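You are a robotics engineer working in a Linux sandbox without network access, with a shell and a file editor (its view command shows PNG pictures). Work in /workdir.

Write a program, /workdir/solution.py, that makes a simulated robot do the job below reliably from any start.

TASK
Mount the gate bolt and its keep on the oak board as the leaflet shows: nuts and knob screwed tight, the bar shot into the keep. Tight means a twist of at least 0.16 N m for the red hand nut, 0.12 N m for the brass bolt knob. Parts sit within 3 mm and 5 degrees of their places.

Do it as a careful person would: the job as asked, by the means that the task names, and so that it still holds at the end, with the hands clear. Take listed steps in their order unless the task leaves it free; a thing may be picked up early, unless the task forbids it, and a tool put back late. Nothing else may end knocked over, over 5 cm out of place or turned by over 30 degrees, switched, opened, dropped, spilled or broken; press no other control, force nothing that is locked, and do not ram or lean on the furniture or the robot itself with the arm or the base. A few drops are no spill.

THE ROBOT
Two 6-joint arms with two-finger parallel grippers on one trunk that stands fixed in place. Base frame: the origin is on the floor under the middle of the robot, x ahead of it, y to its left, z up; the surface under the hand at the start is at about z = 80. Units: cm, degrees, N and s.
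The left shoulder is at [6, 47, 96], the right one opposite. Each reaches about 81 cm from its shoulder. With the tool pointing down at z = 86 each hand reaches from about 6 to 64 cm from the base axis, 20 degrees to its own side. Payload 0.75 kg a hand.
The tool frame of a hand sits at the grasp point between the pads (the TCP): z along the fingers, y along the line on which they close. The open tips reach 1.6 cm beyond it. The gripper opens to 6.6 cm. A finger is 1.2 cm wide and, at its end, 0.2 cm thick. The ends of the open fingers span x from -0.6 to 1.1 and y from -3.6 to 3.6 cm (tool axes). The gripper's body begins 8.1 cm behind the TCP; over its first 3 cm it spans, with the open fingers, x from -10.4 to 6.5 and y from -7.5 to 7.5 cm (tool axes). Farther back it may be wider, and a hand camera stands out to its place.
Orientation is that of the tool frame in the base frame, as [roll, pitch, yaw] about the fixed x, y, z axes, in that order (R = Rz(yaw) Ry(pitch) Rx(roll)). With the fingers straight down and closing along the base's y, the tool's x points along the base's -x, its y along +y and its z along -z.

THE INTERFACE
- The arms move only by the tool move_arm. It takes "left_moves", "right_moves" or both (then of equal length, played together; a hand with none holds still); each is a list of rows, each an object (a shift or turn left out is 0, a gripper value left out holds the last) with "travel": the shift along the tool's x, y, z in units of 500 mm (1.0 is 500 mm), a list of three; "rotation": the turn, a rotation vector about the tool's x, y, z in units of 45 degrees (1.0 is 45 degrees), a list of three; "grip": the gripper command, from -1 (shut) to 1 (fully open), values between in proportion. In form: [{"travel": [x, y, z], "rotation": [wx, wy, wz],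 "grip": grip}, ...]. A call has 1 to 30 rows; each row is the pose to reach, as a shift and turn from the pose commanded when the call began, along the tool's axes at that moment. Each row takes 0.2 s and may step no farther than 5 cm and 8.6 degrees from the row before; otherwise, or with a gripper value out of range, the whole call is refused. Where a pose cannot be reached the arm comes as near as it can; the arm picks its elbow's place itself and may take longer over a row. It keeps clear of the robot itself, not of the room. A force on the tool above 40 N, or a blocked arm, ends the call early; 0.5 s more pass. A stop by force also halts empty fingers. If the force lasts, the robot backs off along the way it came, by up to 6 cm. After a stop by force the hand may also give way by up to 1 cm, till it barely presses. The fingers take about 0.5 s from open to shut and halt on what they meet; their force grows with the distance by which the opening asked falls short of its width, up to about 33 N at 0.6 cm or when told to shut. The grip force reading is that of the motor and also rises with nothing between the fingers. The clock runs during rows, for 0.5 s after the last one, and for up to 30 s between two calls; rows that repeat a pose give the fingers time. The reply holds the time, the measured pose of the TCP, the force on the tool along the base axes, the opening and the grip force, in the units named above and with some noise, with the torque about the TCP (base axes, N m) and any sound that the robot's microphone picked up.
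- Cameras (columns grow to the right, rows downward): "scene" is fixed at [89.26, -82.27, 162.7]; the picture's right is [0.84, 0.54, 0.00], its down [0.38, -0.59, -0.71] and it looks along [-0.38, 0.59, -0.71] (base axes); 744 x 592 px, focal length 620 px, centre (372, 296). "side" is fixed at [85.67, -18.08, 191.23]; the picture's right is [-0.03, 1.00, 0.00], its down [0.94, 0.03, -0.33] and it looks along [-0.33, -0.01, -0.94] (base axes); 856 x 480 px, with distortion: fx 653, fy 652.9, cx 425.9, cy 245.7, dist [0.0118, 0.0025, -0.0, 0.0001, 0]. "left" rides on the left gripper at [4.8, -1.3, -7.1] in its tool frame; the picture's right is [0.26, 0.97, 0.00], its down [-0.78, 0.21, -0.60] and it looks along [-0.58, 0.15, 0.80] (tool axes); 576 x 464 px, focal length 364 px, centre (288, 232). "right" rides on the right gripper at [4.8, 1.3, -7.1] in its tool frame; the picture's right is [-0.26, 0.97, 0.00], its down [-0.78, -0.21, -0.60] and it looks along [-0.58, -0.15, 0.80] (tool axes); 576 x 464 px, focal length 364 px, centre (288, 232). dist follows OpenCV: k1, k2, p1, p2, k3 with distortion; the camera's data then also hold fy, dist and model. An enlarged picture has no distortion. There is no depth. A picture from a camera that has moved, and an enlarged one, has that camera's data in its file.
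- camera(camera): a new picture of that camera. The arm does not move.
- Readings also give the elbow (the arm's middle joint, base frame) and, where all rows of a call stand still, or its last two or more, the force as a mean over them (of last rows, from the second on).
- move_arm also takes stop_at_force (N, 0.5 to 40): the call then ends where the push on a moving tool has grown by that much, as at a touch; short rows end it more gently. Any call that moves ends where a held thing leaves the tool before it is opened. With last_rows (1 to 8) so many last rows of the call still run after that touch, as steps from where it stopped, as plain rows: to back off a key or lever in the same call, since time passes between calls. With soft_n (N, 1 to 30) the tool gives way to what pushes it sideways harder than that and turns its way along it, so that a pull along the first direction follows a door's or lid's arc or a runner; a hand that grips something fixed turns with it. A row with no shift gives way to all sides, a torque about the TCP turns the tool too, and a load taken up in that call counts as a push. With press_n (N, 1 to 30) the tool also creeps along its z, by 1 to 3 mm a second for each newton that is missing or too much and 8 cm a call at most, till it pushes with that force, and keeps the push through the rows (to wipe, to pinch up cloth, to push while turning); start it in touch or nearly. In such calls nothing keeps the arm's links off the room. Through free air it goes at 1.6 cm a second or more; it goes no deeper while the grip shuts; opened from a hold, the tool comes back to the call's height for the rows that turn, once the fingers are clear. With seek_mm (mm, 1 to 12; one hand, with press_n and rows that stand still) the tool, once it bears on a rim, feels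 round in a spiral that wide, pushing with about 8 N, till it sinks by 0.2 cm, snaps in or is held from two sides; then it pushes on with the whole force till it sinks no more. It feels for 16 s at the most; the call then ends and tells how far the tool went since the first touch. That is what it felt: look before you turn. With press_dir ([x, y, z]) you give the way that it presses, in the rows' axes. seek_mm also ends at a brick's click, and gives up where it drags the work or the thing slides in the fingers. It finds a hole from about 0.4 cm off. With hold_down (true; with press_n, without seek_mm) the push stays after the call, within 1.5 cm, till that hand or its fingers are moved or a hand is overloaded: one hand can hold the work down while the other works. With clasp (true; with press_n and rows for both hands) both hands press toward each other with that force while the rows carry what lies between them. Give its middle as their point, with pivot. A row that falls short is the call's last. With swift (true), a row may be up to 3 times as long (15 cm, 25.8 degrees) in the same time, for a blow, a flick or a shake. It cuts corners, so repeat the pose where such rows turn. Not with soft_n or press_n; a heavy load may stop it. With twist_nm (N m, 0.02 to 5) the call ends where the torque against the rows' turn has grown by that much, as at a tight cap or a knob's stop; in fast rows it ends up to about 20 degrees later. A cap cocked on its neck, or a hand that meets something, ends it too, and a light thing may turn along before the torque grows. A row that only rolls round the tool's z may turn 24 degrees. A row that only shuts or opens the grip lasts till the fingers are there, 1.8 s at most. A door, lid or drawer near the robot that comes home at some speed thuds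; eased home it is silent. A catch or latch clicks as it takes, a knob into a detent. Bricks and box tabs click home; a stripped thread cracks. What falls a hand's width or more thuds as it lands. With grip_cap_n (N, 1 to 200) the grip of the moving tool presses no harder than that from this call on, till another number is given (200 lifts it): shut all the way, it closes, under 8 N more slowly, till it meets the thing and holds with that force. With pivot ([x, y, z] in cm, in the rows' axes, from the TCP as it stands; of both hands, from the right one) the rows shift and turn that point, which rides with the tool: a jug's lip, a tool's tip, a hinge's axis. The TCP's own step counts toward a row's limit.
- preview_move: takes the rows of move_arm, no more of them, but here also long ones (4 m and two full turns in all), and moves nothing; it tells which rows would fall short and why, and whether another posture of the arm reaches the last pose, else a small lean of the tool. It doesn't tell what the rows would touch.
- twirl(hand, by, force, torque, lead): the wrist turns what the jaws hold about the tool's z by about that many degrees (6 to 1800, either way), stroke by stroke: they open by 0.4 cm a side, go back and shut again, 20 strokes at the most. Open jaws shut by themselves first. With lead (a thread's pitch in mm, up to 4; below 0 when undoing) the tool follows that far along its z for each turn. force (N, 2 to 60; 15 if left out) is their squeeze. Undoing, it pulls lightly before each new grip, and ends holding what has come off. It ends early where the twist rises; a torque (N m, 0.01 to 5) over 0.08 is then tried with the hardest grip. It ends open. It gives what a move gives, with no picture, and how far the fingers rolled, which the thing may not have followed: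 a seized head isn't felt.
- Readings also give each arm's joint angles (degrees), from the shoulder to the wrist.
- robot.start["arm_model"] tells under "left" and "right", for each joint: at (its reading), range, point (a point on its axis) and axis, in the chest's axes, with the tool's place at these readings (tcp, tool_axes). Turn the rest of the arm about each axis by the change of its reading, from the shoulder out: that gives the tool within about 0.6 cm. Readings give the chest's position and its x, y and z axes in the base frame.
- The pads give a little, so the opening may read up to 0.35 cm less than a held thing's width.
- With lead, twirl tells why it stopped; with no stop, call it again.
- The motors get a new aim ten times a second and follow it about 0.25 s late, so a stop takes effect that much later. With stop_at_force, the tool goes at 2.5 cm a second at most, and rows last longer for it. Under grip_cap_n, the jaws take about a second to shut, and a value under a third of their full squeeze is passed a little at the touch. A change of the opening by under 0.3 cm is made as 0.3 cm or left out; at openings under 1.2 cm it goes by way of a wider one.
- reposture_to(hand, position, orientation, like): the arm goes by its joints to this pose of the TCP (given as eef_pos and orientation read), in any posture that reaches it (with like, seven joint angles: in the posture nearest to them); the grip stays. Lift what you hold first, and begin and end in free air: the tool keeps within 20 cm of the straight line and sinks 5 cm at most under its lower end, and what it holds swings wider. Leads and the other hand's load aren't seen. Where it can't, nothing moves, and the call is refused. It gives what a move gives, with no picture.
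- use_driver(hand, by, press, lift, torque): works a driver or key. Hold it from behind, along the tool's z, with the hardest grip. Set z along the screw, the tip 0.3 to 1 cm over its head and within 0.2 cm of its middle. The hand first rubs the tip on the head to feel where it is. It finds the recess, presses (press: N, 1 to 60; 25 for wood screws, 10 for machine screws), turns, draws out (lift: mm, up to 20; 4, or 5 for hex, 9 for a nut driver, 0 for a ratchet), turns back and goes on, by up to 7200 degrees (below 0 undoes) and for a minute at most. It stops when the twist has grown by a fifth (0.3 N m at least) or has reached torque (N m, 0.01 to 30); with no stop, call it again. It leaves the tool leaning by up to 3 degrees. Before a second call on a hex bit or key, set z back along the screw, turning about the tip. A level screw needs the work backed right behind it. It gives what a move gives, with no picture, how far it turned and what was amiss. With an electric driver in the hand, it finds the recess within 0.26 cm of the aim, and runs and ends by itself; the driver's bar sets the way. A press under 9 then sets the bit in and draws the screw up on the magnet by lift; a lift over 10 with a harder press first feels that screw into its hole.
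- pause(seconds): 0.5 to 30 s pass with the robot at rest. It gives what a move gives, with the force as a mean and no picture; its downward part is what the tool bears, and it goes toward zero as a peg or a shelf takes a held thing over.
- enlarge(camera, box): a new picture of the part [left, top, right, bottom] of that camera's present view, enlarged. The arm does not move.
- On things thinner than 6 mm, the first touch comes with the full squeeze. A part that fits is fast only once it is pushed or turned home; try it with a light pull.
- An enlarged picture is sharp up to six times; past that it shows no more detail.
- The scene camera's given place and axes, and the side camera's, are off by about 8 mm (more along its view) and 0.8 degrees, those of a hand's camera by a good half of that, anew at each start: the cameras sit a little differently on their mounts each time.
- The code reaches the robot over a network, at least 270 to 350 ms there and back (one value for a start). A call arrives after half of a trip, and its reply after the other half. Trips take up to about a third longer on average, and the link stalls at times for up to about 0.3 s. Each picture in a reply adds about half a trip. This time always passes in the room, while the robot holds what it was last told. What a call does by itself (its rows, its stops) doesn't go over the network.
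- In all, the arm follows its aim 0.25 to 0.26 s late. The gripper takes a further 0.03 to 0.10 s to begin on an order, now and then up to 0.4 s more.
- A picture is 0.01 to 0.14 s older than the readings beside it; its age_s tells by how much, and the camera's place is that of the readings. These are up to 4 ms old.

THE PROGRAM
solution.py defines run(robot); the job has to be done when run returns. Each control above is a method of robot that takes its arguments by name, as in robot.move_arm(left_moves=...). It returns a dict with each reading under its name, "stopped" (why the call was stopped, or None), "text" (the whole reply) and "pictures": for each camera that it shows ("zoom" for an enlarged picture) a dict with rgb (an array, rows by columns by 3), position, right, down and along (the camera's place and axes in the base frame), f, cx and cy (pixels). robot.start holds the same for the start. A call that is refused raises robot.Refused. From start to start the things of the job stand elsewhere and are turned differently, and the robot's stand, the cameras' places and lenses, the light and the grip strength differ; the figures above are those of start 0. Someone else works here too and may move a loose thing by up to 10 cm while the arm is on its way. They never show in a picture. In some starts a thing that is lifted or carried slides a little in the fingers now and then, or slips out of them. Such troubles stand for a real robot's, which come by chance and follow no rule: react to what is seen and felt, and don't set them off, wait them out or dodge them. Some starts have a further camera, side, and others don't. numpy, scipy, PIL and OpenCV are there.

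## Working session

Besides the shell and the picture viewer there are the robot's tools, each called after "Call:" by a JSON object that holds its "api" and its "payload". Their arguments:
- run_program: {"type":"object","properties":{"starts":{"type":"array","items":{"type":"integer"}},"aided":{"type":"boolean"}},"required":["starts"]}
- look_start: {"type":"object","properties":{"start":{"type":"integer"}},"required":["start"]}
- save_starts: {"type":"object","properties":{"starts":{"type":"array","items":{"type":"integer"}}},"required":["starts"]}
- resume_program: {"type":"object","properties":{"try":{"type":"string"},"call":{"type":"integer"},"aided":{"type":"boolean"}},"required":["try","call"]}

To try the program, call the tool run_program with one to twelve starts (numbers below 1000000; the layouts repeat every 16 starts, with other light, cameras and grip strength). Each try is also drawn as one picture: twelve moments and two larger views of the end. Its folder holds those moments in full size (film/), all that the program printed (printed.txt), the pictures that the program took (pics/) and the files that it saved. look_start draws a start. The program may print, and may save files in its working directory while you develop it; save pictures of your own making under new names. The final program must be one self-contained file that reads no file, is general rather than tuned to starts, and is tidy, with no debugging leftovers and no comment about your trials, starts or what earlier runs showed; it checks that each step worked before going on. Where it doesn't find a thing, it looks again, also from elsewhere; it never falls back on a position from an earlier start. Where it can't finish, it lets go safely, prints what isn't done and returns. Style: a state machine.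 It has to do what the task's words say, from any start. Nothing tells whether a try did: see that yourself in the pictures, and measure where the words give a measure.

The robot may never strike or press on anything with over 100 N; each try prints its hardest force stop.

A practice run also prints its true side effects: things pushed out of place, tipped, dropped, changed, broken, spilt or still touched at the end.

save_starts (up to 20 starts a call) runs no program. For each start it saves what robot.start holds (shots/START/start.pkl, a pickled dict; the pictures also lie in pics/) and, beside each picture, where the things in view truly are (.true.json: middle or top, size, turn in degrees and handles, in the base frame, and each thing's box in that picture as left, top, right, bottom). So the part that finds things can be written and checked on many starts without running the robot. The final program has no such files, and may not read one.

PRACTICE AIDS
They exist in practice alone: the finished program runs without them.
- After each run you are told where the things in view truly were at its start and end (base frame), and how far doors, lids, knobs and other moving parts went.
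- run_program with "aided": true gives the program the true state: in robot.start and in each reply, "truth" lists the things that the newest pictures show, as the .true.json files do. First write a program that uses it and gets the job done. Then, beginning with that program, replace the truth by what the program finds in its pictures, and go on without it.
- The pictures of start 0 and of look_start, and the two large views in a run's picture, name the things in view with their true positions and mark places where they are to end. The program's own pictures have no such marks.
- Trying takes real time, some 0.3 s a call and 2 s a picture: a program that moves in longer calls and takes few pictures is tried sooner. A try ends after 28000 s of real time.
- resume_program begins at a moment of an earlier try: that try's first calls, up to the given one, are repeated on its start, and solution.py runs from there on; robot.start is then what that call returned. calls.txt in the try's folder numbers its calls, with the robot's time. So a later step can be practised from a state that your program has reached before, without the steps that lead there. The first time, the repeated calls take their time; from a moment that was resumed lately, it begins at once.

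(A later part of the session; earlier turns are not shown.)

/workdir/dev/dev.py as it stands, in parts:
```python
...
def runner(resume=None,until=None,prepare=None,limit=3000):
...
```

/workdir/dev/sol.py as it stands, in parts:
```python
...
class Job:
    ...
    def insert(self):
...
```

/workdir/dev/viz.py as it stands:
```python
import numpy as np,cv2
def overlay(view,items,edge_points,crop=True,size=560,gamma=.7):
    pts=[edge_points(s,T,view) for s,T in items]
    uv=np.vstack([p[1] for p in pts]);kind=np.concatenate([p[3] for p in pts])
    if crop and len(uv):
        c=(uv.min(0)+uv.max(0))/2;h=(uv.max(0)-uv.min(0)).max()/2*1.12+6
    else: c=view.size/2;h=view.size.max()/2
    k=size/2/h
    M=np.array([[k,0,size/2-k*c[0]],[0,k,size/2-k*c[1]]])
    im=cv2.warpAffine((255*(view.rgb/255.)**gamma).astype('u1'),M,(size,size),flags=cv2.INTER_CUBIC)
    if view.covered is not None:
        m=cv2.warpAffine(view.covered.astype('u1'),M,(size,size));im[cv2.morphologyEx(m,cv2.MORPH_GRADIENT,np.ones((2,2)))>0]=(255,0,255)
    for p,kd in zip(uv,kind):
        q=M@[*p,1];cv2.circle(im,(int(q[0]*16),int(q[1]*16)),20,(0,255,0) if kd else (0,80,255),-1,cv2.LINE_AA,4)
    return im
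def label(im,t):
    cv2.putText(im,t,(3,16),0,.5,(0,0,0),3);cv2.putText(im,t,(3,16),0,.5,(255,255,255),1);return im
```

```bash
cd /workdir; cat > solution.py <<'E'
import sys;sys.path.insert(0,'/workdir/dev')
from dev import *
run=runner(until=lambda job:job.setbacks>=5,limit=4200)
E
cat dev/dev.py | head -120; du -sh runs; df -h /workdir | tail -1
```

```text
"""development wrapper: trace, overlays, snapshots"""
import sys,os,pickle,time,traceback,io
sys.path.insert(0,'/workdir/dev')
import cv2;cv2.setNumThreads(1)
import sol,numpy as np
from sol import *
from viz import overlay,label
np.set_printoptions(precision=2,suppress=True,linewidth=200)
class G:n=0;clock=0;job=None;truth=None;fits=[];f=None;ov=0
def log(*a):G.f.write(f'[{G.n} {G.clock:.0f}s] '+' '.join(str(x) for x in a)+'\n');G.f.flush()
class Rob:
    def __init__(s,robot):s.robot=robot;s.start=robot.start;s.Refused=robot.Refused;s.calls=open('moves.txt','w')
    def __getattr__(s,name):
        def call(**kw):
            try:r=getattr(s.robot,name)(**kw)
            except s.Refused as e:log('REFUSED',e);raise
            G.n+=1;G.clock=r.get('clock',G.clock)
            if r.get('truth'):G.truth=r['truth']
            if r.get('stopped'):log('STOP',r['stopped'])
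            if name=='move_arm':
                sd='left' if 'left_moves' in kw else 'right';t=r['text']
                s.calls.write(f"{G.n} {G.clock} {sd[0]} rows{len(kw[sd+'_moves'])} p{r[sd+'_eef_pos']} F{r[sd+'_ft_force']} M{r[sd+'_moment']} w{r[sd+'_grip_width']} f{r[sd+'_finger_force']}\n");s.calls.flush()
                for l in t.split('\n'):
                    if any(w in l.lower() for w in('sound','heard','thud','crack','click','short','itself')):log('TEXT',l[:200])
            return r
        return call
REG={}
for k in (OAK,TRAY,LEAFLET,PLATE,KEEP,BAR,NUT,KNOB):REG['k'+k.name]=k
for s in STEPS:REG['s'+s.name]=s
def snap(job):
    ids={id(v):k for k,v in REG.items()}
    class P(pickle.Pickler):
        def persistent_id(s,o):
            if isinstance(o,Rob):return 'robot'
            if isinstance(o,np.ndarray) and o.ndim==3 and o.dtype=='u1':return 'rgb'
            return ids.get(id(o))
    for a in job.hands.arms:a.reply={k:v for k,v in a.reply.items() if k not in('pictures','truth')}
    import gzip
    with gzip.open(f'snap/{G.n}.pkl.gz','wb',1) as f:P(f).dump(job)
def unsnap(path,robot):
    import gzip
    class U(pickle.Unpickler):
        def persistent_load(s,k):return robot if k=='robot' else None if k=='rgb' else REG[k]
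    job=U(gzip.open(path,'rb')).load()
    if 'doubted' not in job.__dict__:
        job.doubted=None
        if job.state.value>=3:job.state=State(job.state.value+1)
    return job
FIT=sol.fit
def fit_(sights,T,*a,**k):
    r=FIT(sights,T,*a,**k)
    if G.fits is not None:G.fits.append((sights,r,T))
    return r
sol.fit=fit_
def show(name,best=False):
    if not G.fits:return ''
    sights,(T,share),T0=max(G.fits,key=lambda f:f[1][1]) if best else G.fits[-1]
    try:
        im=np.hstack([overlay(v,[(s,T)],edge_points,crop=False,size=480) for s,v in sights[-2:]])
        cv2.imwrite(f'ov/{G.n:04d}_{name}.jpg',label(im,f'{G.n} {name} {share:.2f}')[...,::-1],[1,82])
    except Exception as e:log('ov fail',e)
    d=inv(T0)@T
    return f'share {share:.2f} d{d[:3,3]} {rotvec(d[:3,:3])}'
def wrap(owner,name,after,fits=False):
    f=getattr(owner,name)
    def g(*a,**k):
        if fits:G.fits=[]
        r='FAIL'
        try:r=f(*a,**k);return r
        finally:
            try:log(name,after(a,k,r))
            except Exception as e:log(name,'log fail',repr(e))
            if fits:G.fits=None
    setattr(owner,name,g)
def brief(T):return f'{T[:3,3]} z{T[:3,2]} yaw{angle_about(Z,X,T[:3,0]):.1f}'
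SO=Hands.sight_oak
def sight_oak_(h,arm,points,but=None,*a,**k):
    T0=h.bench.oak.T;v=SO(h,arm,points,but,*a,**k)
    if G.job.state not in(State.SCREW,) or G.job.strokes<1:
        os.makedirs('dump',exist_ok=True)
        pickle.dump(dict(T0=T0,T=h.bench.oak.T,points=points,but=but,state=G.job.state.name,step=G.job.step.name,mounted={n:(t.kind.name,t.T) for n,t in h.bench.mounted.items()},
            views=[(cv2.imencode('.jpg',x.rgb,[1,96])[1],x.T,x.f,x.c,np.packbits(x.covered)) for x in v]),open(f'dump/{G.n}.pkl','wb'))
    return v
Hands.sight_oak=sight_oak_
wrap(Hands,'align_scene',lambda a,k,r:show('scene',True)+f' {sorted(round(float(f[1][1]),2) for f in G.fits)}',True)
def watch_log(a,k,r):
    F=G.fits;G.fits=F[:2];s=show('sceneoak',True);G.fits=F[2:];return s+' | '+show('scenebar',True)+f' {[round(float(f[1][1]),2) for f in G.fits]} rel '+brief(inv(a[0].bench.oak.T)@a[1].load)
wrap(Hands,'watch_bar',watch_log,True)
wrap(Job,'is_in_place',lambda a,k,r:f'{r}')
wrap(Hands,'is_fast',lambda a,k,r:f'{r}')
wrap(Hands,'sight_move',lambda a,k,r:f'{r} of {a[3]} shares {[round(float(f[1][1]),2) for f in G.fits]}'+show('move',True)[:0],True)
wrap(Hands,'is_down',lambda a,k,r:f'{r} {difference(a[1].load,a[2])}')
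wrap(Job,'feed',lambda a,k,r:f'{r} gate {a[2]:.2f} x {a[0].bar_x(a[1]):.2f}')
wrap(Hands,'sight_oak',lambda a,k,r:show('oak',True)+' '+brief(a[0].bench.oak.T),True)
wrap(Hands,'sight_marks',lambda a,k,r:' | '.join(f'{f[1][1]:.2f} {(inv(f[2])@f[1][0]@shift(np.mean(a[2],0)))[:2,3]-np.mean(a[2],0)[:2]} {rotvec((inv(f[2])@f[1][0])[:3,:3])[2]:.2f}' for f in G.fits)+show('marks',True)[:0],True)
wrap(Hands,'sight_held',lambda a,k,r:show('held',True)+f' w{a[1].width} nominal {a[1].held.T[:3,3]}',True)
wrap(Hands,'grasp',lambda a,k,r:show('grasp')+f' w{a[1].width}',True)
wrap(Bench,'refit',lambda a,k,r:a[1]+' '+show('refit')+' '+brief(a[0].mounted[a[1]].T),True)
wrap(Hands,'close_in',lambda a,k,r:f'miss {a[1].miss(a[2],PAD)} w{a[1].width}')
wrap(Hands,'wind',lambda a,k,r:f'{r} {a[3]:.0f} twist {a[1].twist:.3f} q5 {a[1].q[5]:.0f}')
wrap(Hands,'lower',lambda a,k,r:f'{r if r=="FAIL" else round(r,2)} part-goal {difference(a[1].T@a[1].held.T,a[2])} entry {a[3]}')
wrap(Hands,'travel',lambda a,k,r:f'{a[1].side} to {a[2][:3,3]} lean {angle(a[2][:3,2],-Z):.0f} miss {a[1].miss(a[2])[:3]} q {a[1].q.round()}')
wrap(Arm,'settle',lambda a,k,r:f'{r}' if r=='FAIL' else f'{r:.3f} miss {a[0].miss(a[1],a[2])}')
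wrap(Planner,'fetch',lambda a,k,r:r and f'{r.arm.side} {r.grip.use} cost {r.cost:.1f} thing {brief(r.thing.T)} spot {None if r.spot is None else r.spot[:3,3]}')
def bench_log(a,k,r):
    B=a[0];return f'missed {[m.name for m in r]} oak {B.oak and brief(B.oak.T)} '+' '.join(f'\n      {t.kind.name} {brief(t.T)}' for t in B.loose)
wrap(Bench,'survey',bench_log)
wrap(sol,'measure_joints',lambda a,k,r:f'{r} {[x.offsets for x in a[0]]}')
FOL=Arm.follow
def follow_(a,path,learn=True,*x,**k):
    q0=a.q;r=FOL(a,path,learn,*x,**k)
    with open('lead.txt','a') as f:f.write(' '.join(f'{x:.4f}' for x in np.r_[G.n,a.sign,learn and not r,a.held.kind.weight if a.held else 0,a.aim-a.read,a.heading,path[-1]-q0,path[-1]-a.q,a.chain.slopes(a.q)[2],a.q,len(path)])+'\n')
    return r
Arm.follow=follow_
IDF=sol.identify
def identify_(kind,poses,views):
    if len(views)>1:return IDF(kind,poses,views)
    T,share=IDF(kind,poses,views);G.fits=[([(kind.shape,views[0])],(T,share),poses[0])];log('identify',kind.name,show('first'));G.fits=None;return T,share
sol.identify=identify_
def runner(resume=None,until=None,prepare=None,limit=3000):
5.1G	runs
/dev/vda        252G  6.7G   75G   9% /
```

Call:
{"api": "run_program", "payload": {"starts": [81,82,84,88,89,69,71,75,76,79]}}

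```text
start 81: the program ran to its end; ended at 1897 s after 894 calls; force stops 0; side effects: none; picture: runs/042_start81/film.png
truly, at the start (base frame, cm): bolt plate middle [36.4, 18.7, 82.7], turned -153.0 degrees; bolt keep middle [41.5, -8.7, 81.5], turned 2.0 degrees; square steel bar middle [27.0, 12.5, 82.3], turned -90.0 degrees; red hand nut middle [32.4, 4.6, 82.3], turned 17.0 degrees; red hand nut middle [20.4, -3.4, 81.4], turned 113.0 degrees; red hand nut middle [29.7, -4.8, 82.3], turned -20.0 degrees; brass bolt knob middle [27.0, -15.6, 81.2], turned -15.0 degrees; gate bolt parts board middle [32.0, 5.5, 80.9], turned -90.0 degrees; oak sample board middle [35.0, -25.0, 82.4], turned -90.0 degrees; twenty-two millimetre spanner middle [48.8, -13.9, 80.4], turned -88.0 degrees; blue padlock shackle middle [57.5, 12.5, 80.6], slid to 0.95 (shut 0.0, open 0.9); blue padlock middle [61.3, 14.2, 80.9], turned -65.0 degrees
truly, at the end (base frame, cm): bolt plate middle [33.7, -23.5, 84.6], turned 90.0 degrees; bolt keep middle [33.7, -32.2, 84.6], turned -90.0 degrees; square steel bar middle [33.7, -25.5, 84.5], turned 89.0 degrees; red hand nut middle [31.6, -32.2, 85.3], turned 23.0 degrees; red hand nut middle [31.6, -24.5, 85.3], turned -50.0 degrees; red hand nut middle [35.6, -22.5, 85.3], turned 116.0 degrees; brass bolt knob middle [33.7, -25.5, 86.9], turned 158.0 degrees; oak sample board middle [33.6, -25.5, 82.4], turned -90.0 degrees; gate bolt leaflet middle [32.4, -63.2, 93.3], turned -93.0 degrees; gate bolt parts board middle [32.0, 5.5, 80.9], turned -90.0 degrees
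truly, parts that move: blue padlock shackle slides from 0 (shut) to 9 (open) mm: 9.5 at the start, 9.5 to 9.5 on the way, 9.5 at the end; small padlock shackle slides from 0 (shut) to 8 (open) mm: 8 at the start, 8 to 8 on the way, 8 at the end; big padlock shackle slides from 0 (shut) to 11 (open) mm: 10.5 at the start, 10.5 to 10.5 on the way, 10.5 at the end; vice jaw slides from 0 (shut) to 80 (open) mm: -0 at the start, -0 to -0 on the way, -0 at the end; vice screw bar turns from 0 (shut) to 200 (open) degrees: -0 at the start, -0 to -0 on the way, -0 at the end
[801] knob, tighten: the knob is tight but stands 0.3 cm too high
end 1897s todo 0 cpu 166 rss 310

start 82: the program ran to its end; ended at 2419 s after 1170 calls; force stops 0; side effects: none; picture: runs/042_start82/film.png
truly, at the start (base frame, cm): bolt plate middle [52.7, 29.1, 82.0], turned -177.0 degrees; bolt keep middle [41.5, 7.3, 81.9], turned -115.0 degrees; square steel bar middle [35.4, 32.2, 81.5], turned 89.0 degrees; red hand nut middle [47.9, 16.7, 82.3], turned -93.0 degrees; red hand nut middle [41.0, 39.5, 81.4], turned -144.0 degrees; red hand nut middle [30.9, 13.3, 81.4], turned -166.0 degrees; brass bolt knob middle [31.0, 4.9, 81.2], turned -115.0 degrees; oak sample board middle [45.0, -10.0, 82.4], turned -90.0 degrees; gate bolt parts board middle [43.0, 19.4, 80.9], turned -93.0 degrees; twenty-two millimetre spanner middle [58.8, 1.1, 80.4], turned -88.0 degrees
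truly, at the end (base frame, cm): bolt plate middle [42.8, -8.6, 84.6], turned 92.0 degrees; bolt keep middle [43.1, -17.3, 84.6], turned -89.0 degrees; square steel bar middle [42.9, -10.8, 84.5], turned 92.0 degrees; red hand nut middle [40.9, -9.7, 85.3], turned 77.0 degrees; red hand nut middle [41.1, -17.4, 85.3], turned 66.0 degrees; red hand nut middle [44.8, -7.6, 85.3], turned -22.0 degrees; brass bolt knob middle [42.9, -10.8, 86.9], turned 165.0 degrees; gate bolt leaflet middle [44.3, -47.1, 93.3], turned -90.0 degrees; gate bolt parts board middle [42.8, 19.5, 80.9], turned -92.0 degrees
truly, parts that move: small padlock shackle slides from 0 (shut) to 8 (open) mm: 8 at the start, 8 to 8 on the way, 8 at the end; big padlock shackle slides from 0 (shut) to 11 (open) mm: 10.5 at the start, 10.5 to 10.5 on the way, 10.5 at the end; blue padlock shackle slides from 0 (shut) to 9 (open) mm: 9.5 at the start, 9.5 to 9.5 on the way, 9.5 at the end; vice jaw slides from 0 (shut) to 80 (open) mm: -0 at the start, -0 to -0 on the way, -0 at the end; vice screw bar turns from 0 (shut) to 200 (open) degrees: -0 at the start, -0 to -0 on the way, -0 at the end
[286] nut 1, screw: the right arm stopped in row 3 (right hand): the held thing left the tool; the commanded pose is now the measured one
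[782] bar, insert: the right arm cannot reach that far
[846] bar, relay: the right arm cannot reach that far
end 2419s todo 0 cpu 242 rss 320

start 84: the program ran to its end; ended at 2863 s after 1314 calls; force stops 0; side effects: none; picture: runs/042_start84/film.png
truly, at the start (base frame, cm): bolt plate middle [54.4, 12.5, 81.5], turned -111.0 degrees; bolt keep middle [54.6, -18.8, 81.0], turned -85.0 degrees; square steel bar middle [30.4, 9.0, 80.6], turned 94.0 degrees; red hand nut middle [45.2, -1.3, 82.3], turned -47.0 degrees; red hand nut middle [31.2, -7.7, 81.4], turned 12.0 degrees; red hand nut middle [53.8, -0.7, 81.4], turned 85.0 degrees; brass bolt knob middle [32.3, -13.4, 81.2], turned 23.0 degrees; gate bolt parts board middle [42.0, 0.5, 80.9], turned -90.0 degrees; oak sample board middle [45.0, -30.0, 82.4], turned -90.0 degrees; twenty-two millimetre spanner middle [58.8, -18.9, 80.4], turned -88.0 degrees; blue padlock shackle middle [67.5, 7.5, 80.6], slid to 0.95 (shut 0.0, open 0.9); twenty-four millimetre spanner middle [59.6, -46.5, 80.5], turned 91.0 degrees; blue padlock middle [71.3, 9.2, 80.9], turned -65.0 degrees; blue padlock key middle [73.2, 10.1, 80.9], turned -65.0 degrees
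truly, at the end (base frame, cm): bolt plate middle [43.9, -28.6, 84.6], turned -93.0 degrees; bolt keep middle [43.5, -37.3, 84.6], turned 87.0 degrees; square steel bar middle [43.7, -31.5, 84.5], turned 87.0 degrees; red hand nut middle [41.8, -29.5, 85.3], turned 73.0 degrees; red hand nut middle [45.9, -27.7, 85.3], turned 128.0 degrees; red hand nut middle [41.5, -37.2, 85.3], turned -126.0 degrees; brass bolt knob middle [43.7, -31.5, 86.9], turned 120.0 degrees; oak sample board middle [43.8, -30.6, 82.4], turned -93.0 degrees; twenty-two millimetre spanner middle [58.8, -18.9, 80.4], turned -88.0 degrees; twenty-four millimetre spanner middle [59.6, -46.5, 80.5], turned 91.0 degrees; small padlock shackle middle [74.6, -28.2, 85.2], slid to 0.8 (shut 0.0, open 0.8); small padlock middle [74.6, -28.2, 81.6], turned 145.0 degrees; gate bolt parts board middle [41.9, 0.3, 80.9], turned -90.0 degrees; gate bolt leaflet middle [44.4, -67.8, 93.3], turned -87.0 degrees; big padlock shackle middle [76.2, -53.4, 86.2], slid to 1.05 (shut 0.0, open 1.1); large lock nut middle [62.0, -65.5, 81.3], turned -90.0 degrees
truly, parts that move: blue padlock shackle slides from 0 (shut) to 9 (open) mm: 9.5 at the start, 9.5 to 9.5 on the way, 9.5 at the end; small padlock shackle slides from 0 (shut) to 8 (open) mm: 8 at the start, 8 to 8 on the way, 8 at the end; vice jaw slides from 0 (shut) to 80 (open) mm: -0 at the start, -0 to -0 on the way, -0 at the end; vice screw bar turns from 0 (shut) to 200 (open) degrees: -0 at the start, -0 to -0 on the way, -0 at the end; green padlock shackle slides from 0 (shut) to 8 (open) mm: 8 at the start, 8 to 8 on the way, 8 at the end; big padlock shackle slides from 0 (shut) to 11 (open) mm: 10.5 at the start, 10.5 to 10.5 on the way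, 10.5 at the end
[394] nut 3, pick: the nut is not where it was
[643] bar, hand_over: the right hand closed to 0.0 cm, not on 1.3 cm
[725] bar, hand_over: the right hand closed to 0.0 cm, not on 1.3 cm
[917] knob, hand_over: the left arm stopped in row 9 (left hand): the held thing left the tool; the commanded pose is now the measured one
[1090] knob, tighten: the knob is tight but stands 0.4 cm too high
[1162] knob, tighten: the knob is tight but stands 0.3 cm too high
[1241] knob, tighten: the knob is tight but stands 0.3 cm too high
[1314] knob, tighten: the knob is tight but stands 0.3 cm too high
end 2863s todo 1 cpu 336 rss 318

start 88: the program ran to its end; ended at 3026 s after 1448 calls; force stops 0; side effects: none; picture: runs/042_start88/film.png
truly, at the start (base frame, cm): bolt plate middle [56.2, 22.5, 82.0], turned 32.0 degrees; bolt keep middle [39.1, -16.8, 81.0], turned 44.0 degrees; square steel bar middle [39.3, 13.7, 81.8], turned 55.0 degrees; red hand nut middle [52.8, 10.3, 82.3], turned -126.0 degrees; red hand nut middle [53.4, -11.6, 81.4], turned -100.0 degrees; red hand nut middle [59.9, -22.8, 81.4], turned -132.0 degrees; brass bolt knob middle [36.5, -1.3, 81.2], turned 115.0 degrees; oak sample board middle [50.0, -25.0, 82.4], turned -90.0 degrees; gate bolt parts board middle [47.5, 6.3, 80.9], turned -89.0 degrees; twenty-two millimetre spanner middle [63.8, -13.9, 80.4], turned -88.0 degrees
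truly, at the end (base frame, cm): bolt plate middle [48.6, -22.2, 84.6], turned -90.0 degrees; bolt keep middle [48.5, -30.9, 84.6], turned 90.0 degrees; square steel bar middle [48.6, -24.7, 84.5], turned -91.0 degrees; red hand nut middle [46.5, -30.8, 85.3], turned -132.0 degrees; red hand nut middle [50.6, -21.2, 85.3], turned 148.0 degrees; red hand nut middle [46.6, -23.1, 85.3], turned -98.0 degrees; brass bolt knob middle [48.6, -24.7, 86.9], turned -88.0 degrees; oak sample board middle [48.6, -24.2, 82.4], turned -90.0 degrees; twenty-two millimetre spanner middle [63.8, -13.9, 80.4], turned -88.0 degrees; twenty-four millimetre spanner middle [64.6, -41.5, 80.5], turned 91.0 degrees; small padlock shackle middle [79.6, -23.2, 85.2], slid to 0.8 (shut 0.0, open 0.8); small padlock middle [79.6, -23.2, 81.6], turned 145.0 degrees; gate bolt parts board middle [47.5, 6.3, 80.9], turned -89.0 degrees; gate bolt leaflet middle [48.7, -63.9, 93.3], turned -91.0 degrees; big padlock shackle middle [81.2, -48.4, 86.2], slid to 1.05 (shut 0.0, open 1.1); large lock nut middle [67.0, -60.5, 81.3], turned -90.0 degrees
truly, parts that move: blue padlock shackle slides from 0 (shut) to 9 (open) mm: 9.5 at the start, 9.5 to 9.5 on the way, 9.5 at the end; vice jaw slides from 0 (shut) to 80 (open) mm: -0 at the start, -0 to -0 on the way, -0 at the end; vice screw bar turns from 0 (shut) to 200 (open) degrees: -0 at the start, -0 to -0 on the way, -0 at the end; small padlock shackle slides from 0 (shut) to 8 (open) mm: 8 at the start, 8 to 8 on the way, 8 at the end; big padlock shackle slides from 0 (shut) to 11 (open) mm: 10.5 at the start, 10.5 to 10.5 on the way, 10.5 at the end
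[59] bolt plate, pick: the left arm stopped in row 7 (left hand): the held thing left the tool; the commanded pose is now the measured one
[787] bar, insert: the right arm stopped in row 6 (right hand): the held thing left the tool; the commanded pose is now the measured one
[833] bar, plan: the bar is not found
[877] bar, plan: the bar is not found
[1153] knob, tighten: the knob is tight but stands 0.3 cm too high
[1226] knob, tighten: the knob is tight but stands 0.3 cm too high
[1298] knob, tighten: the knob is tight but stands 0.3 cm too high
[1373] knob, tighten: the knob is tight but stands 0.3 cm too high
[1448] knob, tighten: the knob is tight but stands 0.3 cm too high
end 3026s todo 1 cpu 344 rss 315

start 89: the program ran to its end; ended at 2714 s after 1376 calls; force stops 0; side effects: none; picture: runs/042_start89/film.png
truly, at the start (base frame, cm): bolt plate middle [44.4, 26.9, 81.6], turned -146.0 degrees; bolt keep middle [26.8, -1.8, 81.7], turned -177.0 degrees; square steel bar middle [21.5, 30.2, 81.2], turned 107.0 degrees; red hand nut middle [26.2, 13.4, 82.3], turned 170.0 degrees; red hand nut middle [54.5, 0.1, 81.4], turned 0.0 degrees; red hand nut middle [33.4, 4.4, 82.3], turned 149.0 degrees; brass bolt knob middle [22.6, 8.2, 81.4], turned 177.0 degrees; oak sample board middle [35.0, -15.0, 82.4], turned -90.0 degrees; twenty-two millimetre spanner middle [48.8, -3.9, 80.4], turned -88.0 degrees; gate bolt parts board middle [32.0, 15.5, 80.9], turned -90.0 degrees; small padlock shackle middle [64.6, -13.2, 85.2], slid to 0.8 (shut 0.0, open 0.8); small padlock middle [64.6, -13.2, 81.6], turned 145.0 degrees; twenty-four millimetre spanner middle [49.6, -31.5, 80.5], turned 91.0 degrees; blue padlock shackle middle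 [57.5, 22.5, 80.6], slid to 0.95 (shut 0.0, open 0.9); seventeen millimetre spanner middle [72.1, -4.3, 80.3], turned -109.0 degrees; blue padlock middle [61.3, 24.2, 80.9], turned -65.0 degrees
truly, at the end (base frame, cm): bolt plate middle [33.7, -13.7, 84.6], turned 94.0 degrees; bolt keep middle [34.3, -22.4, 84.6], turned -86.0 degrees; square steel bar middle [33.8, -15.8, 84.5], turned 94.0 degrees; red hand nut middle [31.8, -14.8, 85.3], turned 18.0 degrees; red hand nut middle [32.3, -22.5, 85.3], turned 127.0 degrees; red hand nut middle [35.6, -12.5, 85.3], turned -4.0 degrees; brass bolt knob middle [33.8, -15.8, 86.9], turned 139.0 degrees; gate bolt parts board middle [31.9, 15.5, 80.9], turned -90.0 degrees; oak sample board middle [33.8, -15.7, 82.4], turned -86.0 degrees; gate bolt leaflet middle [33.6, -55.9, 93.3], turned -93.0 degrees
truly, parts that move: small padlock shackle slides from 0 (shut) to 8 (open) mm: 8 at the start, 8 to 8 on the way, 8 at the end; blue padlock shackle slides from 0 (shut) to 9 (open) mm: 9.5 at the start, 9.5 to 9.5 on the way, 9.5 at the end; big padlock shackle slides from 0 (shut) to 11 (open) mm: 10.5 at the start, 10.5 to 10.5 on the way, 10.5 at the end; vice jaw slides from 0 (shut) to 80 (open) mm: -0 at the start, -0 to -0 on the way, -0 at the end; vice screw bar turns from 0 (shut) to 200 (open) degrees: -0 at the start, -0 to -0 on the way, -0 at the end
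[1266] knob, tighten: the knob is tight but stands 0.3 cm too high
end 2714s todo 0 cpu 224 rss 313

start 69: the program ran to its end; ended at 2687 s after 1400 calls; force stops 1, the hardest at 40 N; side effects: none; picture: runs/042_start69/film.png
truly, at the start (base frame, cm): bolt plate middle [43.9, 12.3, 82.4], turned 60.0 degrees; bolt keep middle [41.5, -11.0, 81.9], turned 129.0 degrees; square steel bar middle [28.3, 9.3, 81.6], turned -71.0 degrees; red hand nut middle [42.0, -2.0, 82.3], turned -90.0 degrees; red hand nut middle [49.8, -11.5, 81.4], turned -163.0 degrees; red hand nut middle [49.0, -5.1, 81.4], turned -46.0 degrees; brass bolt knob middle [27.5, -20.4, 81.2], turned 170.0 degrees; gate bolt parts board middle [37.0, 0.5, 80.9], turned -90.0 degrees; oak sample board middle [40.0, -30.0, 82.4], turned -90.0 degrees; twenty-two millimetre spanner middle [53.8, -18.9, 80.4], turned -88.0 degrees; blue padlock shackle middle [62.5, 7.5, 80.6], slid to 0.95 (shut 0.0, open 0.9); blue padlock middle [66.3, 9.2, 80.9], turned -65.0 degrees; blue padlock key middle [68.2, 10.1, 80.9], turned -65.0 degrees; twenty-four millimetre spanner middle [54.6, -46.5, 80.5], turned 91.0 degrees; small padlock shackle middle [69.6, -28.2, 85.2], slid to 0.8 (shut 0.0, open 0.8); small padlock middle [69.6, -28.2, 81.6], turned 145.0 degrees
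truly, at the end (base frame, cm): bolt plate middle [39.0, -27.4, 84.6], turned 90.0 degrees; bolt keep middle [39.1, -36.1, 84.6], turned 91.0 degrees; square steel bar middle [39.0, -29.5, 84.5], turned 90.0 degrees; red hand nut middle [37.0, -28.4, 85.3], turned 144.0 degrees; red hand nut middle [40.9, -26.4, 85.3], turned 77.0 degrees; red hand nut middle [37.1, -36.1, 85.3], turned 46.0 degrees; brass bolt knob middle [39.0, -29.5, 86.9], turned -64.0 degrees; oak sample board middle [39.0, -29.4, 82.4], turned -89.0 degrees
truly, parts that move: blue padlock shackle slides from 0 (shut) to 9 (open) mm: 9.5 at the start, 9.5 to 9.5 on the way, 9.5 at the end; small padlock shackle slides from 0 (shut) to 8 (open) mm: 8 at the start, 8 to 8 on the way, 8 at the end; vice jaw slides from 0 (shut) to 80 (open) mm: -0 at the start, -0 to -0 on the way, -0 at the end; vice screw bar turns from 0 (shut) to 200 (open) degrees: -0 at the start, -0 to -0 on the way, -0 at the end; big padlock shackle slides from 0 (shut) to 11 (open) mm: 10.5 at the start, 10.5 to 10.5 on the way, 10.5 at the end
[65] bolt plate, relay: the left arm stopped in row 3 (left hand): the force on the tool passed its limit at 40 N (the readings are from after the stop); the commanded pose is now the measured one
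[1285] knob, tighten: the knob is tight but stands 0.3 cm too high
end 2687s todo 0 cpu 245 rss 318

start 71: the program ran to its end; ended at 1154 s after 572 calls; force stops 0; side effects: none; picture: runs/042_start71/film.png
truly, at the start (base frame, cm): bolt plate middle [35.0, 29.5, 82.7], turned -90.0 degrees; bolt keep middle [23.6, 8.0, 81.9], turned 7.0 degrees; square steel bar middle [25.2, 35.8, 81.5], turned -109.0 degrees; red hand nut middle [34.6, 17.3, 82.3], turned -102.0 degrees; red hand nut middle [47.6, 30.1, 81.4], turned -139.0 degrees; red hand nut middle [43.7, 23.4, 81.4], turned -146.0 degrees; brass bolt knob middle [22.8, -1.8, 81.2], turned -64.0 degrees; gate bolt leaflet middle [33.5, -49.6, 93.3], turned -95.0 degrees; large lock nut middle [52.0, -45.5, 81.3], turned -90.0 degrees; small lock nut middle [52.0, -54.0, 81.2], turned -90.0 degrees; gate bolt parts board middle [32.0, 20.5, 80.9], turned -90.0 degrees; twenty-four millimetre spanner middle [49.6, -26.5, 80.5], turned 91.0 degrees; blue padlock shackle middle [57.5, 27.5, 80.6], slid to 0.95 (shut 0.0, open 0.9); vice jaw middle [57.0, 67.0, 87.0], slid to -0.0 (shut 0.0, open 8.0); blue padlock middle [61.3, 29.2, 80.9], turned -65.0 degrees; blue padlock key middle [63.2, 30.1, 80.9], turned -65.0 degrees
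truly, at the end (base frame, cm): bolt plate middle [34.7, -7.9, 84.6], turned -89.0 degrees; bolt keep middle [34.8, -16.6, 84.6], turned -89.0 degrees; square steel bar middle [25.2, 35.8, 81.5], turned -109.0 degrees; red hand nut middle [36.7, -6.9, 85.3], turned -27.0 degrees; red hand nut middle [47.6, 30.1, 81.4], turned -139.0 degrees; red hand nut middle [43.7, 23.4, 81.4], turned -146.0 degrees; brass bolt knob middle [22.8, -1.8, 81.2], turned -64.0 degrees; oak sample board middle [34.7, -9.9, 82.4], turned -89.0 degrees; twenty-two millimetre spanner middle [48.8, 1.1, 80.4], turned -88.0 degrees; twenty-four millimetre spanner middle [49.6, -26.5, 80.5], turned 91.0 degrees; small padlock shackle middle [64.6, -8.2, 85.2], slid to 0.8 (shut 0.0, open 0.8); gate bolt parts board middle [32.0, 20.5, 80.9], turned -90.0 degrees; small padlock middle [64.6, -8.2, 81.6], turned 145.0 degrees; seventeen millimetre spanner middle [72.1, 0.7, 80.3], turned -109.0 degrees; big padlock shackle middle [66.3, -33.4, 86.2], slid to 1.05 (shut 0.0, open 1.1); big padlock middle [66.3, -33.5, 81.9], turned -82.0 degrees
truly, parts that move: blue padlock shackle slides from 0 (shut) to 9 (open) mm: 9.5 at the start, 9.5 to 9.5 on the way, 9.5 at the end; vice jaw slides from 0 (shut) to 80 (open) mm: -0 at the start, -0 to -0 on the way, -0 at the end; small padlock shackle slides from 0 (shut) to 8 (open) mm: 8 at the start, 8 to 8 on the way, 8 at the end; big padlock shackle slides from 0 (shut) to 11 (open) mm: 10.5 at the start, 10.5 to 10.5 on the way, 10.5 at the end
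[254] nut 1, tighten: the nut is tight but stands 0.3 cm too high
[333] nut 1, tighten: the nut is tight but stands 0.3 cm too high
[419] nut 1, tighten: the nut is tight but stands 0.3 cm too high
[492] nut 1, tighten: the nut is tight but stands 0.3 cm too high
[572] nut 1, tighten: the nut is tight but stands 0.4 cm too high
end 1154s todo 5 cpu 157 rss 319

start 75: the program ran to its end; ended at 2500 s after 1212 calls; force stops 0; side effects: none; picture: runs/042_start75/film.png
truly, at the start (base frame, cm): bolt plate middle [41.5, 26.4, 82.2], turned 79.0 degrees; bolt keep middle [27.6, 7.3, 81.7], turned 130.0 degrees; square steel bar middle [26.7, 24.3, 80.6], turned 96.0 degrees; red hand nut middle [35.5, 14.8, 82.3], turned -171.0 degrees; red hand nut middle [58.4, 9.7, 81.4], turned -116.0 degrees; red hand nut middle [53.1, -3.1, 82.1], turned 68.0 degrees; brass bolt knob middle [48.6, 8.9, 81.2], turned -31.0 degrees; gate bolt parts board middle [37.0, 10.5, 80.9], turned -90.0 degrees; oak sample board middle [40.0, -20.0, 82.4], turned -90.0 degrees; twenty-two millimetre spanner middle [53.8, -8.9, 80.4], turned -88.0 degrees; blue padlock shackle middle [62.5, 17.5, 80.6], slid to 0.95 (shut 0.0, open 0.9); blue padlock middle [66.3, 19.2, 80.9], turned -65.0 degrees; small padlock shackle middle [69.6, -18.2, 85.2], slid to 0.8 (shut 0.0, open 0.8); small padlock middle [69.6, -18.2, 81.6], turned 145.0 degrees; blue padlock key middle [68.2, 20.1, 80.9], turned -65.0 degrees; twenty-four millimetre spanner middle [54.6, -36.5, 80.5], turned 91.0 degrees
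truly, at the end (base frame, cm): bolt plate middle [38.5, -17.9, 84.6], turned -87.0 degrees; bolt keep middle [39.0, -26.6, 84.6], turned -87.0 degrees; square steel bar middle [38.5, -19.9, 84.5], turned -87.0 degrees; red hand nut middle [36.9, -26.7, 85.3], turned -39.0 degrees; red hand nut middle [36.5, -19.1, 85.3], turned 2.0 degrees; red hand nut middle [40.3, -16.8, 85.3], turned -77.0 degrees; brass bolt knob middle [38.5, -19.9, 86.9], turned 110.0 degrees; oak sample board middle [38.5, -19.9, 82.4], turned -86.0 degrees
truly, parts that move: blue padlock shackle slides from 0 (shut) to 9 (open) mm: 9.5 at the start, 9.5 to 9.5 on the way, 9.5 at the end; small padlock shackle slides from 0 (shut) to 8 (open) mm: 8 at the start, 8 to 8 on the way, 8 at the end; vice jaw slides from 0 (shut) to 80 (open) mm: -0 at the start, -0 to -0 on the way, -0 at the end; big padlock shackle slides from 0 (shut) to 11 (open) mm: 10.5 at the start, 10.5 to 10.5 on the way, 10.5 at the end; vice screw bar turns from 0 (shut) to 200 (open) degrees: -0 at the start, -0 to -0 on the way, -0 at the end
[59] bolt plate, relay: the left arm stopped in row 6 (left hand): the held thing left the tool; the commanded pose is now the measured one
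[120] bolt plate, relay: the left arm stopped in row 9 (left hand): the held thing left the tool; the commanded pose is now the measured one
[814] bar, plan: the bar is out of reach
[981] knob, hand_over: the left arm stopped in row 5 (left hand): the held thing left the tool; the commanded pose is now the measured one
end 2500s todo 0 cpu 282 rss 312

start 76: the program ran to its end; ended at 3358 s after 1605 calls; force stops 0; side effects: none; picture: runs/042_start76/film.png
truly, at the start (base frame, cm): bolt plate middle [54.4, 22.5, 81.5], turned -76.0 degrees; bolt keep middle [34.7, -4.7, 81.0], turned -179.0 degrees; square steel bar middle [53.7, 3.3, 80.6], turned 92.0 degrees; red hand nut middle [40.8, 22.4, 82.3], turned -77.0 degrees; red hand nut middle [31.7, 30.5, 81.4], turned 176.0 degrees; red hand nut middle [39.3, 27.1, 82.3], turned 121.0 degrees; brass bolt knob middle [31.5, 17.7, 81.2], turned -169.0 degrees; oak sample board middle [45.0, -10.0, 82.4], turned -90.0 degrees; gate bolt parts board middle [42.0, 20.5, 80.9], turned -90.0 degrees; twenty-two millimetre spanner middle [58.8, 1.1, 80.4], turned -88.0 degrees; blue padlock shackle middle [67.5, 27.5, 80.6], slid to 0.95 (shut 0.0, open 0.9); blue padlock middle [71.3, 29.2, 80.9], turned -65.0 degrees; vice jaw middle [67.0, 67.0, 87.0], slid to -0.0 (shut 0.0, open 8.0); blue padlock key middle [73.2, 30.1, 80.9], turned -65.0 degrees
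truly, at the end (base frame, cm): bolt plate middle [44.4, -5.7, 84.6], turned -94.0 degrees; bolt keep middle [43.9, -14.4, 84.6], turned 87.0 degrees; square steel bar middle [44.3, -7.0, 84.5], turned 86.0 degrees; red hand nut middle [41.9, -14.3, 85.3], turned -131.0 degrees; red hand nut middle [42.3, -6.6, 85.3], turned -79.0 degrees; red hand nut middle [46.4, -4.9, 85.3], turned 87.0 degrees; brass bolt knob middle [44.3, -7.0, 86.9], turned -166.0 degrees; oak sample board middle [44.3, -7.7, 82.4], turned -93.0 degrees; twenty-two millimetre spanner middle [58.8, 1.1, 80.4], turned -88.0 degrees; twenty-four millimetre spanner middle [59.6, -26.5, 80.5], turned 91.0 degrees; gate bolt parts board middle [42.0, 20.9, 80.9], turned -90.0 degrees; small padlock shackle middle [74.6, -8.2, 85.2], slid to 0.8 (shut 0.0, open 0.8); small padlock middle [74.6, -8.2, 81.6], turned 145.0 degrees; gate bolt leaflet middle [43.0, -43.8, 93.3], turned -96.0 degrees; seventeen millimetre spanner middle [82.1, 0.7, 80.3], turned -109.0 degrees; big padlock shackle middle [76.3, -33.4, 86.2], slid to 1.05 (shut 0.0, open 1.1)
truly, parts that move: blue padlock shackle slides from 0 (shut) to 9 (open) mm: 9.5 at the start, 9.5 to 9.5 on the way, 9.5 at the end; vice jaw slides from 0 (shut) to 80 (open) mm: -0 at the start, -0 to -0 on the way, -0 at the end; small padlock shackle slides from 0 (shut) to 8 (open) mm: 8 at the start, 8 to 8 on the way, 8 at the end; big padlock shackle slides from 0 (shut) to 11 (open) mm: 10.5 at the start, 10.5 to 10.5 on the way, 10.5 at the end
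[138] nut 1, pick: the nut is not where it was
[362] nut 1, restore: the right arm cannot reach that far
[433] nut 1, restore: the right arm cannot reach that far
[890] bar, plan: the bar is not found
[1098] knob, seat: the knob has tipped in the fingers
[1265] knob, seat: the knob has tipped in the fingers
[1457] knob, tighten: the knob is tight but stands 0.3 cm too high
[1534] knob, tighten: the knob is tight but stands 0.3 cm too high
[1605] knob, tighten: the knob is tight but stands 0.3 cm too high
end 3358s todo 1 cpu 426 rss 321

start 79: the program ran to its end; ended at 2566 s after 1272 calls; force stops 0; side effects: none; picture: runs/042_start79/film.png
truly, at the start (base frame, cm): bolt plate middle [41.9, 28.5, 82.6], turned 41.0 degrees; bolt keep middle [32.7, 2.7, 81.9], turned -149.0 degrees; square steel bar middle [29.6, 30.6, 81.5], turned 72.0 degrees; red hand nut middle [40.5, 12.7, 82.3], turned -91.0 degrees; red hand nut middle [59.7, 11.4, 81.4], turned 92.0 degrees; red hand nut middle [43.5, 5.3, 82.3], turned -158.0 degrees; brass bolt knob middle [47.7, 20.1, 81.0], turned 1.0 degrees; oak sample board middle [40.0, -15.0, 82.4], turned -90.0 degrees; twenty-two millimetre spanner middle [53.8, -3.9, 80.4], turned -88.0 degrees; gate bolt parts board middle [35.6, 15.3, 80.9], turned -91.0 degrees; small padlock shackle middle [69.6, -13.2, 85.2], slid to 0.8 (shut 0.0, open 0.8); twenty-four millimetre spanner middle [54.6, -31.5, 80.5], turned 91.0 degrees; small padlock middle [69.6, -13.2, 81.6], turned 145.0 degrees; blue padlock shackle middle [62.5, 22.5, 80.6], slid to 0.95 (shut 0.0, open 0.9)
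truly, at the end (base frame, cm): bolt plate middle [39.0, -13.6, 84.6], turned -84.0 degrees; bolt keep middle [39.8, -22.3, 84.6], turned -85.0 degrees; square steel bar middle [39.2, -16.7, 84.5], turned 96.0 degrees; red hand nut middle [40.9, -12.5, 85.3], turned -32.0 degrees; red hand nut middle [37.9, -22.5, 85.3], turned -2.0 degrees; red hand nut middle [37.1, -14.8, 85.3], turned -130.0 degrees; brass bolt knob middle [39.2, -16.7, 86.9], turned 136.0 degrees; oak sample board middle [39.2, -15.6, 82.4], turned -84.0 degrees; twenty-two millimetre spanner middle [53.8, -3.9, 80.4], turned -88.0 degrees; twenty-four millimetre spanner middle [54.6, -31.5, 80.5], turned 91.0 degrees; small padlock shackle middle [69.6, -13.2, 85.2], slid to 0.8 (shut 0.0, open 0.8); small padlock middle [69.6, -13.2, 81.6], turned 145.0 degrees; gate bolt parts board middle [35.6, 15.3, 80.9], turned -91.0 degrees; big padlock shackle middle [71.2, -38.4, 86.2], slid to 1.05 (shut 0.0, open 1.1); large lock nut middle [57.0, -50.5, 81.3], turned -90.0 degrees; big padlock middle [71.3, -38.5, 81.9], turned -82.0 degrees
truly, parts that move: small padlock shackle slides from 0 (shut) to 8 (open) mm: 8 at the start, 8 to 8 on the way, 8 at the end; blue padlock shackle slides from 0 (shut) to 9 (open) mm: 9.5 at the start, 9.5 to 9.5 on the way, 9.5 at the end; big padlock shackle slides from 0 (shut) to 11 (open) mm: 10.5 at the start, 10.5 to 10.5 on the way, 10.5 at the end; vice jaw slides from 0 (shut) to 80 (open) mm: -0 at the start, -0 to -0 on the way, -0 at the end; vice screw bar turns from 0 (shut) to 200 (open) degrees: -0 at the start, -0 to -0 on the way, -0 at the end
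[551] nut 3, pick: the nut is not where it was
[1012] knob, tighten: the knob is tight but stands 0.3 cm too high
[1084] knob, tighten: the knob is tight but stands 0.3 cm too high
[1161] knob, tighten: the knob is tight but stands 0.3 cm too high
[1221] knob, screw: the right arm stopped in row 14 (right hand): the held thing left the tool; the commanded pose is now the measured one
[1272] knob, screw: the knob is not seen on its thread
end 2565s todo 1 cpu 264 rss 324
```

```bash
cd /workdir; cat dev/src/50_find.py | sed -n '/^class Bench/,$p'
```

```text
class Bench:
    """What is known about the things on the table."""

    def __init__(self):
        self.oak = self.tray = self.leaflet = None
        self.loose, self.mounted = [], {}  # mounted: name -> Thing with its pose on the oak board
        self.home = None  # where the oak board is to stay
        self.refuted = []  # parts as they seemed to lie where a close look then showed none
        self.grid = level_grid((14, -50), (70, 54), TABLE, 2)
        self.table, self.front = np.zeros(self.grid.shape[:2], bool), 14.0

    def on_oak(self, name):
        return Thing(self.mounted[name].kind, self.oak.T @ self.mounted[name].T)

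    def way_home(self):
        return (self.home - self.oak.T[:3, 3]) * [1, 1, 0]

    def things(self, but=None):
        """All things but one, which may also be given by its name on the oak board."""
        free = [thing for thing in (self.oak, self.tray, self.leaflet, *self.loose) if thing and thing is not but]
        return free + [self.on_oak(name) for name in self.mounted if name != but]

    def boxes(self, but=None):
        return [part for thing in self.things(but) for part in thing.boxes]

    def ground(self, but=None):
        """For each point of the grid, how high over the table a part would rest; where none may, far higher."""
        height = np.where(self.table | under([] if but is None else but.boxes, self.grid, 1.5), 0, 9).astype("f4")
        if self.tray:
            height[under(self.tray.boxes[:1], self.grid, 1.0)] = 0
            height[under(self.tray.boxes[:1], self.grid, 0.0)] = 0.9
            height[under(self.tray.boxes[1:], self.grid, 0.1)] = 1.75
        for thing in self.things(but):
            if thing is not self.tray:
                height[under(thing.boxes, self.grid, 1.3)] = 9
        height[self.grid[..., 0] < self.front + 2] = 9
        return height

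    def clutter(self):
        """Boxes round what else stands on the table, of which nothing is known but that it isn't wood."""
        strange = ~self.table & ~under(self.boxes(), self.grid, 2.5) & (self.grid[..., 0] > self.front + 2)
        outlines, _ = cv2.findContours(strange.astype("u1"), cv2.RETR_EXTERNAL, cv2.CHAIN_APPROX_SIMPLE)
        rectangles = [cv2.minAreaRect(outline) for outline in outlines if cv2.contourArea(outline) > 12]
        return [(pose(rot(yaw * Z), self.grid[0, 0] + [x / 2, y / 2, 0]), np.array([a / 4, b / 4, 3.5]))
                for (x, y), (a, b), yaw in rectangles]

    def assembly(self, but=None, marks=None):
        """The shape of the oak board with what is mounted on it; one part may be left in only to hide the rest."""
        parts = {name: (thing.kind.detailed, thing.T) for name, thing in self.mounted.items()}
        screens = [parts.pop(but)] if but in parts else []
        return Group([(OAK.shape, np.eye(4)), *parts.values()], screens, marks)

    def fit_part(self, name, kind, T, views, sigma, spans):
        """Fits a part that the oak board and the other parts on it partly hide."""
        screens = [(shape, inv(T) @ self.oak.T @ place) for shape, place in self.assembly(name).members]
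        return fit([(Group([(kind.detailed, np.eye(4))], screens), view) for view in views], T, sigma, spans)

    def refit(self, name, views, sigma, spans):
        """Measures anew where on the oak board a mounted part is; returns the share of its edges that were found."""
        part = self.mounted[name]
        T, share = surest(self.fit_part(name, part.kind, self.oak.T @ part.T, views, sigma, rounds)
                          for rounds in (spans, spans[-2:]))
        if share > 0.8 * part.kind.sure:
            part.T = inv(self.oak.T) @ T
        return share

    def survey(self, views, wanted):
        """Finds the boards, the leaflet and the loose parts of the wanted kinds; returns what it missed."""
        wood = plan_view(views, "table", self.grid)[0] > 0.6
        self.front = self.grid[0, np.argmax(wood[40:-40].mean(0) > 0.5), 0]
        self.table = cv2.morphologyEx(wood.astype("u1"), cv2.MORPH_CLOSE, np.ones((2, 2))) > 0
        region = (self.front - 3, -50), (70, 54)
        T = self.find_oak(views, region)
        if T is None:
            return [OAK]
        self.home = T[:3, 3] + (self.way_home() if self.oak else 0)
        self.oak = Thing(OAK, T)
        T, _ = surest(search(TRAY, views, region, TABLE))
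        self.tray = self.tray if T is None else Thing(TRAY, T)
        T, _ = surest(search(LEAFLET, views, ((self.front - 1, -90), (75, 90)), TABLE, count=4))
        self.leaflet = self.leaflet if T is None else Thing(LEAFLET, T)
        self.loose, missed = [], []
        for kind in wanted:
            thing = self.find(kind, views, region)
            if thing:
                self.loose.append(thing)
            else:
                missed.append(kind)
        return missed

    def find_oak(self, views, region):
        """The oak board's pose: by its own outline, by the plate on it, or where it was last seen."""
        poses = [place @ rest for place, _ in likely_places(OAK, views, region, TABLE, 3) for rest in OAK.rests]
        if PLATE.name in self.mounted:
            poses += [place @ spin @ shift(-PLATE_X, 0, 0) for spin in ABOUT
                      for place, _ in likely_places(PLATE, views, region, TABLE + OAK_TOP, 1)]
        finds = [examine(OAK, T, views, self.assembly()) for T in poses]
        if self.oak:
            T, share = examine(OAK, self.oak.T, views, self.assembly())
            finds.append((T, share + 0.12 * (np.linalg.norm(difference(T, self.oak.T)[:2]) < 1)))
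        T, share = surest(finds)
        return T if share > OAK.sure else None

    def find(self, kind, views, region):
        """A loose part that is not yet known: on the table, or else on the oak board."""
        known = [thing for thing in self.things() if thing.kind not in (OAK, TRAY, LEAFLET)]
        taken = [part for thing in known if thing.kind.colour == kind.colour for part in thing.boxes]
        beside, near = self.oak.boxes + (self.leaflet.boxes if self.leaflet else []), self.oak.corners[:, :2]
        searches = [(kind, region, TABLE, taken + beside),
                    (kind, (near.min(0) - 4, near.max(0) + 4), TABLE + OAK_TOP, taken)]
        found = []
        for looks, *where in searches + [(KNOB_ON_HEAD, region, TABLE, beside)] * (kind is KNOB):
            for T, merit in search(looks, views, *where, 2 if kind is NUT else 4):
                errors = [np.linalg.norm(T[:2, 3] - thing.T[:2, 3]) for thing in self.refuted if thing.kind is kind]
                found.append((T, merit - 0.15 * np.sum(np.less(errors, 2))))
            if surest(found)[1] > (1.05 if kind is KNOB else 0):
                break
        T, _ = surest(found)
        return None if T is None else Thing(kind, hole_up(T, views) if kind is BAR else levelled(kind, T))

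    def rested(self, kind, T, view):
        """A loose part's pose. Pictures tell little of how far away the shiny knob is, so it is moved along the
        line of sight until its head lies on the table or on the parts board."""
        if kind is KNOB:
            head, lowest = apply(T, 3.9 * Z), corners([rod(1.2, 3.5, 4.5)], T, ROD_CORNERS)[:, 2].min()
            low, high = (max([TABLE] + [middle[2, 3] + half[2] for middle, half in self.tray.boxes
                                        if (np.abs(apply(inv(middle), head)) < half + margin)[:2].all()])
                         for margin in (-0.7, 0.7)) if self.tray else (TABLE, TABLE + 2)
            rise, sight = np.clip(lowest, low - 0.2, high + 0.5) - lowest, head - view.T[:3, 3]
            T = shift(sight * rise / sight[2]) @ T if abs(rise) < 1.2 else T
        return levelled(kind, T)
```

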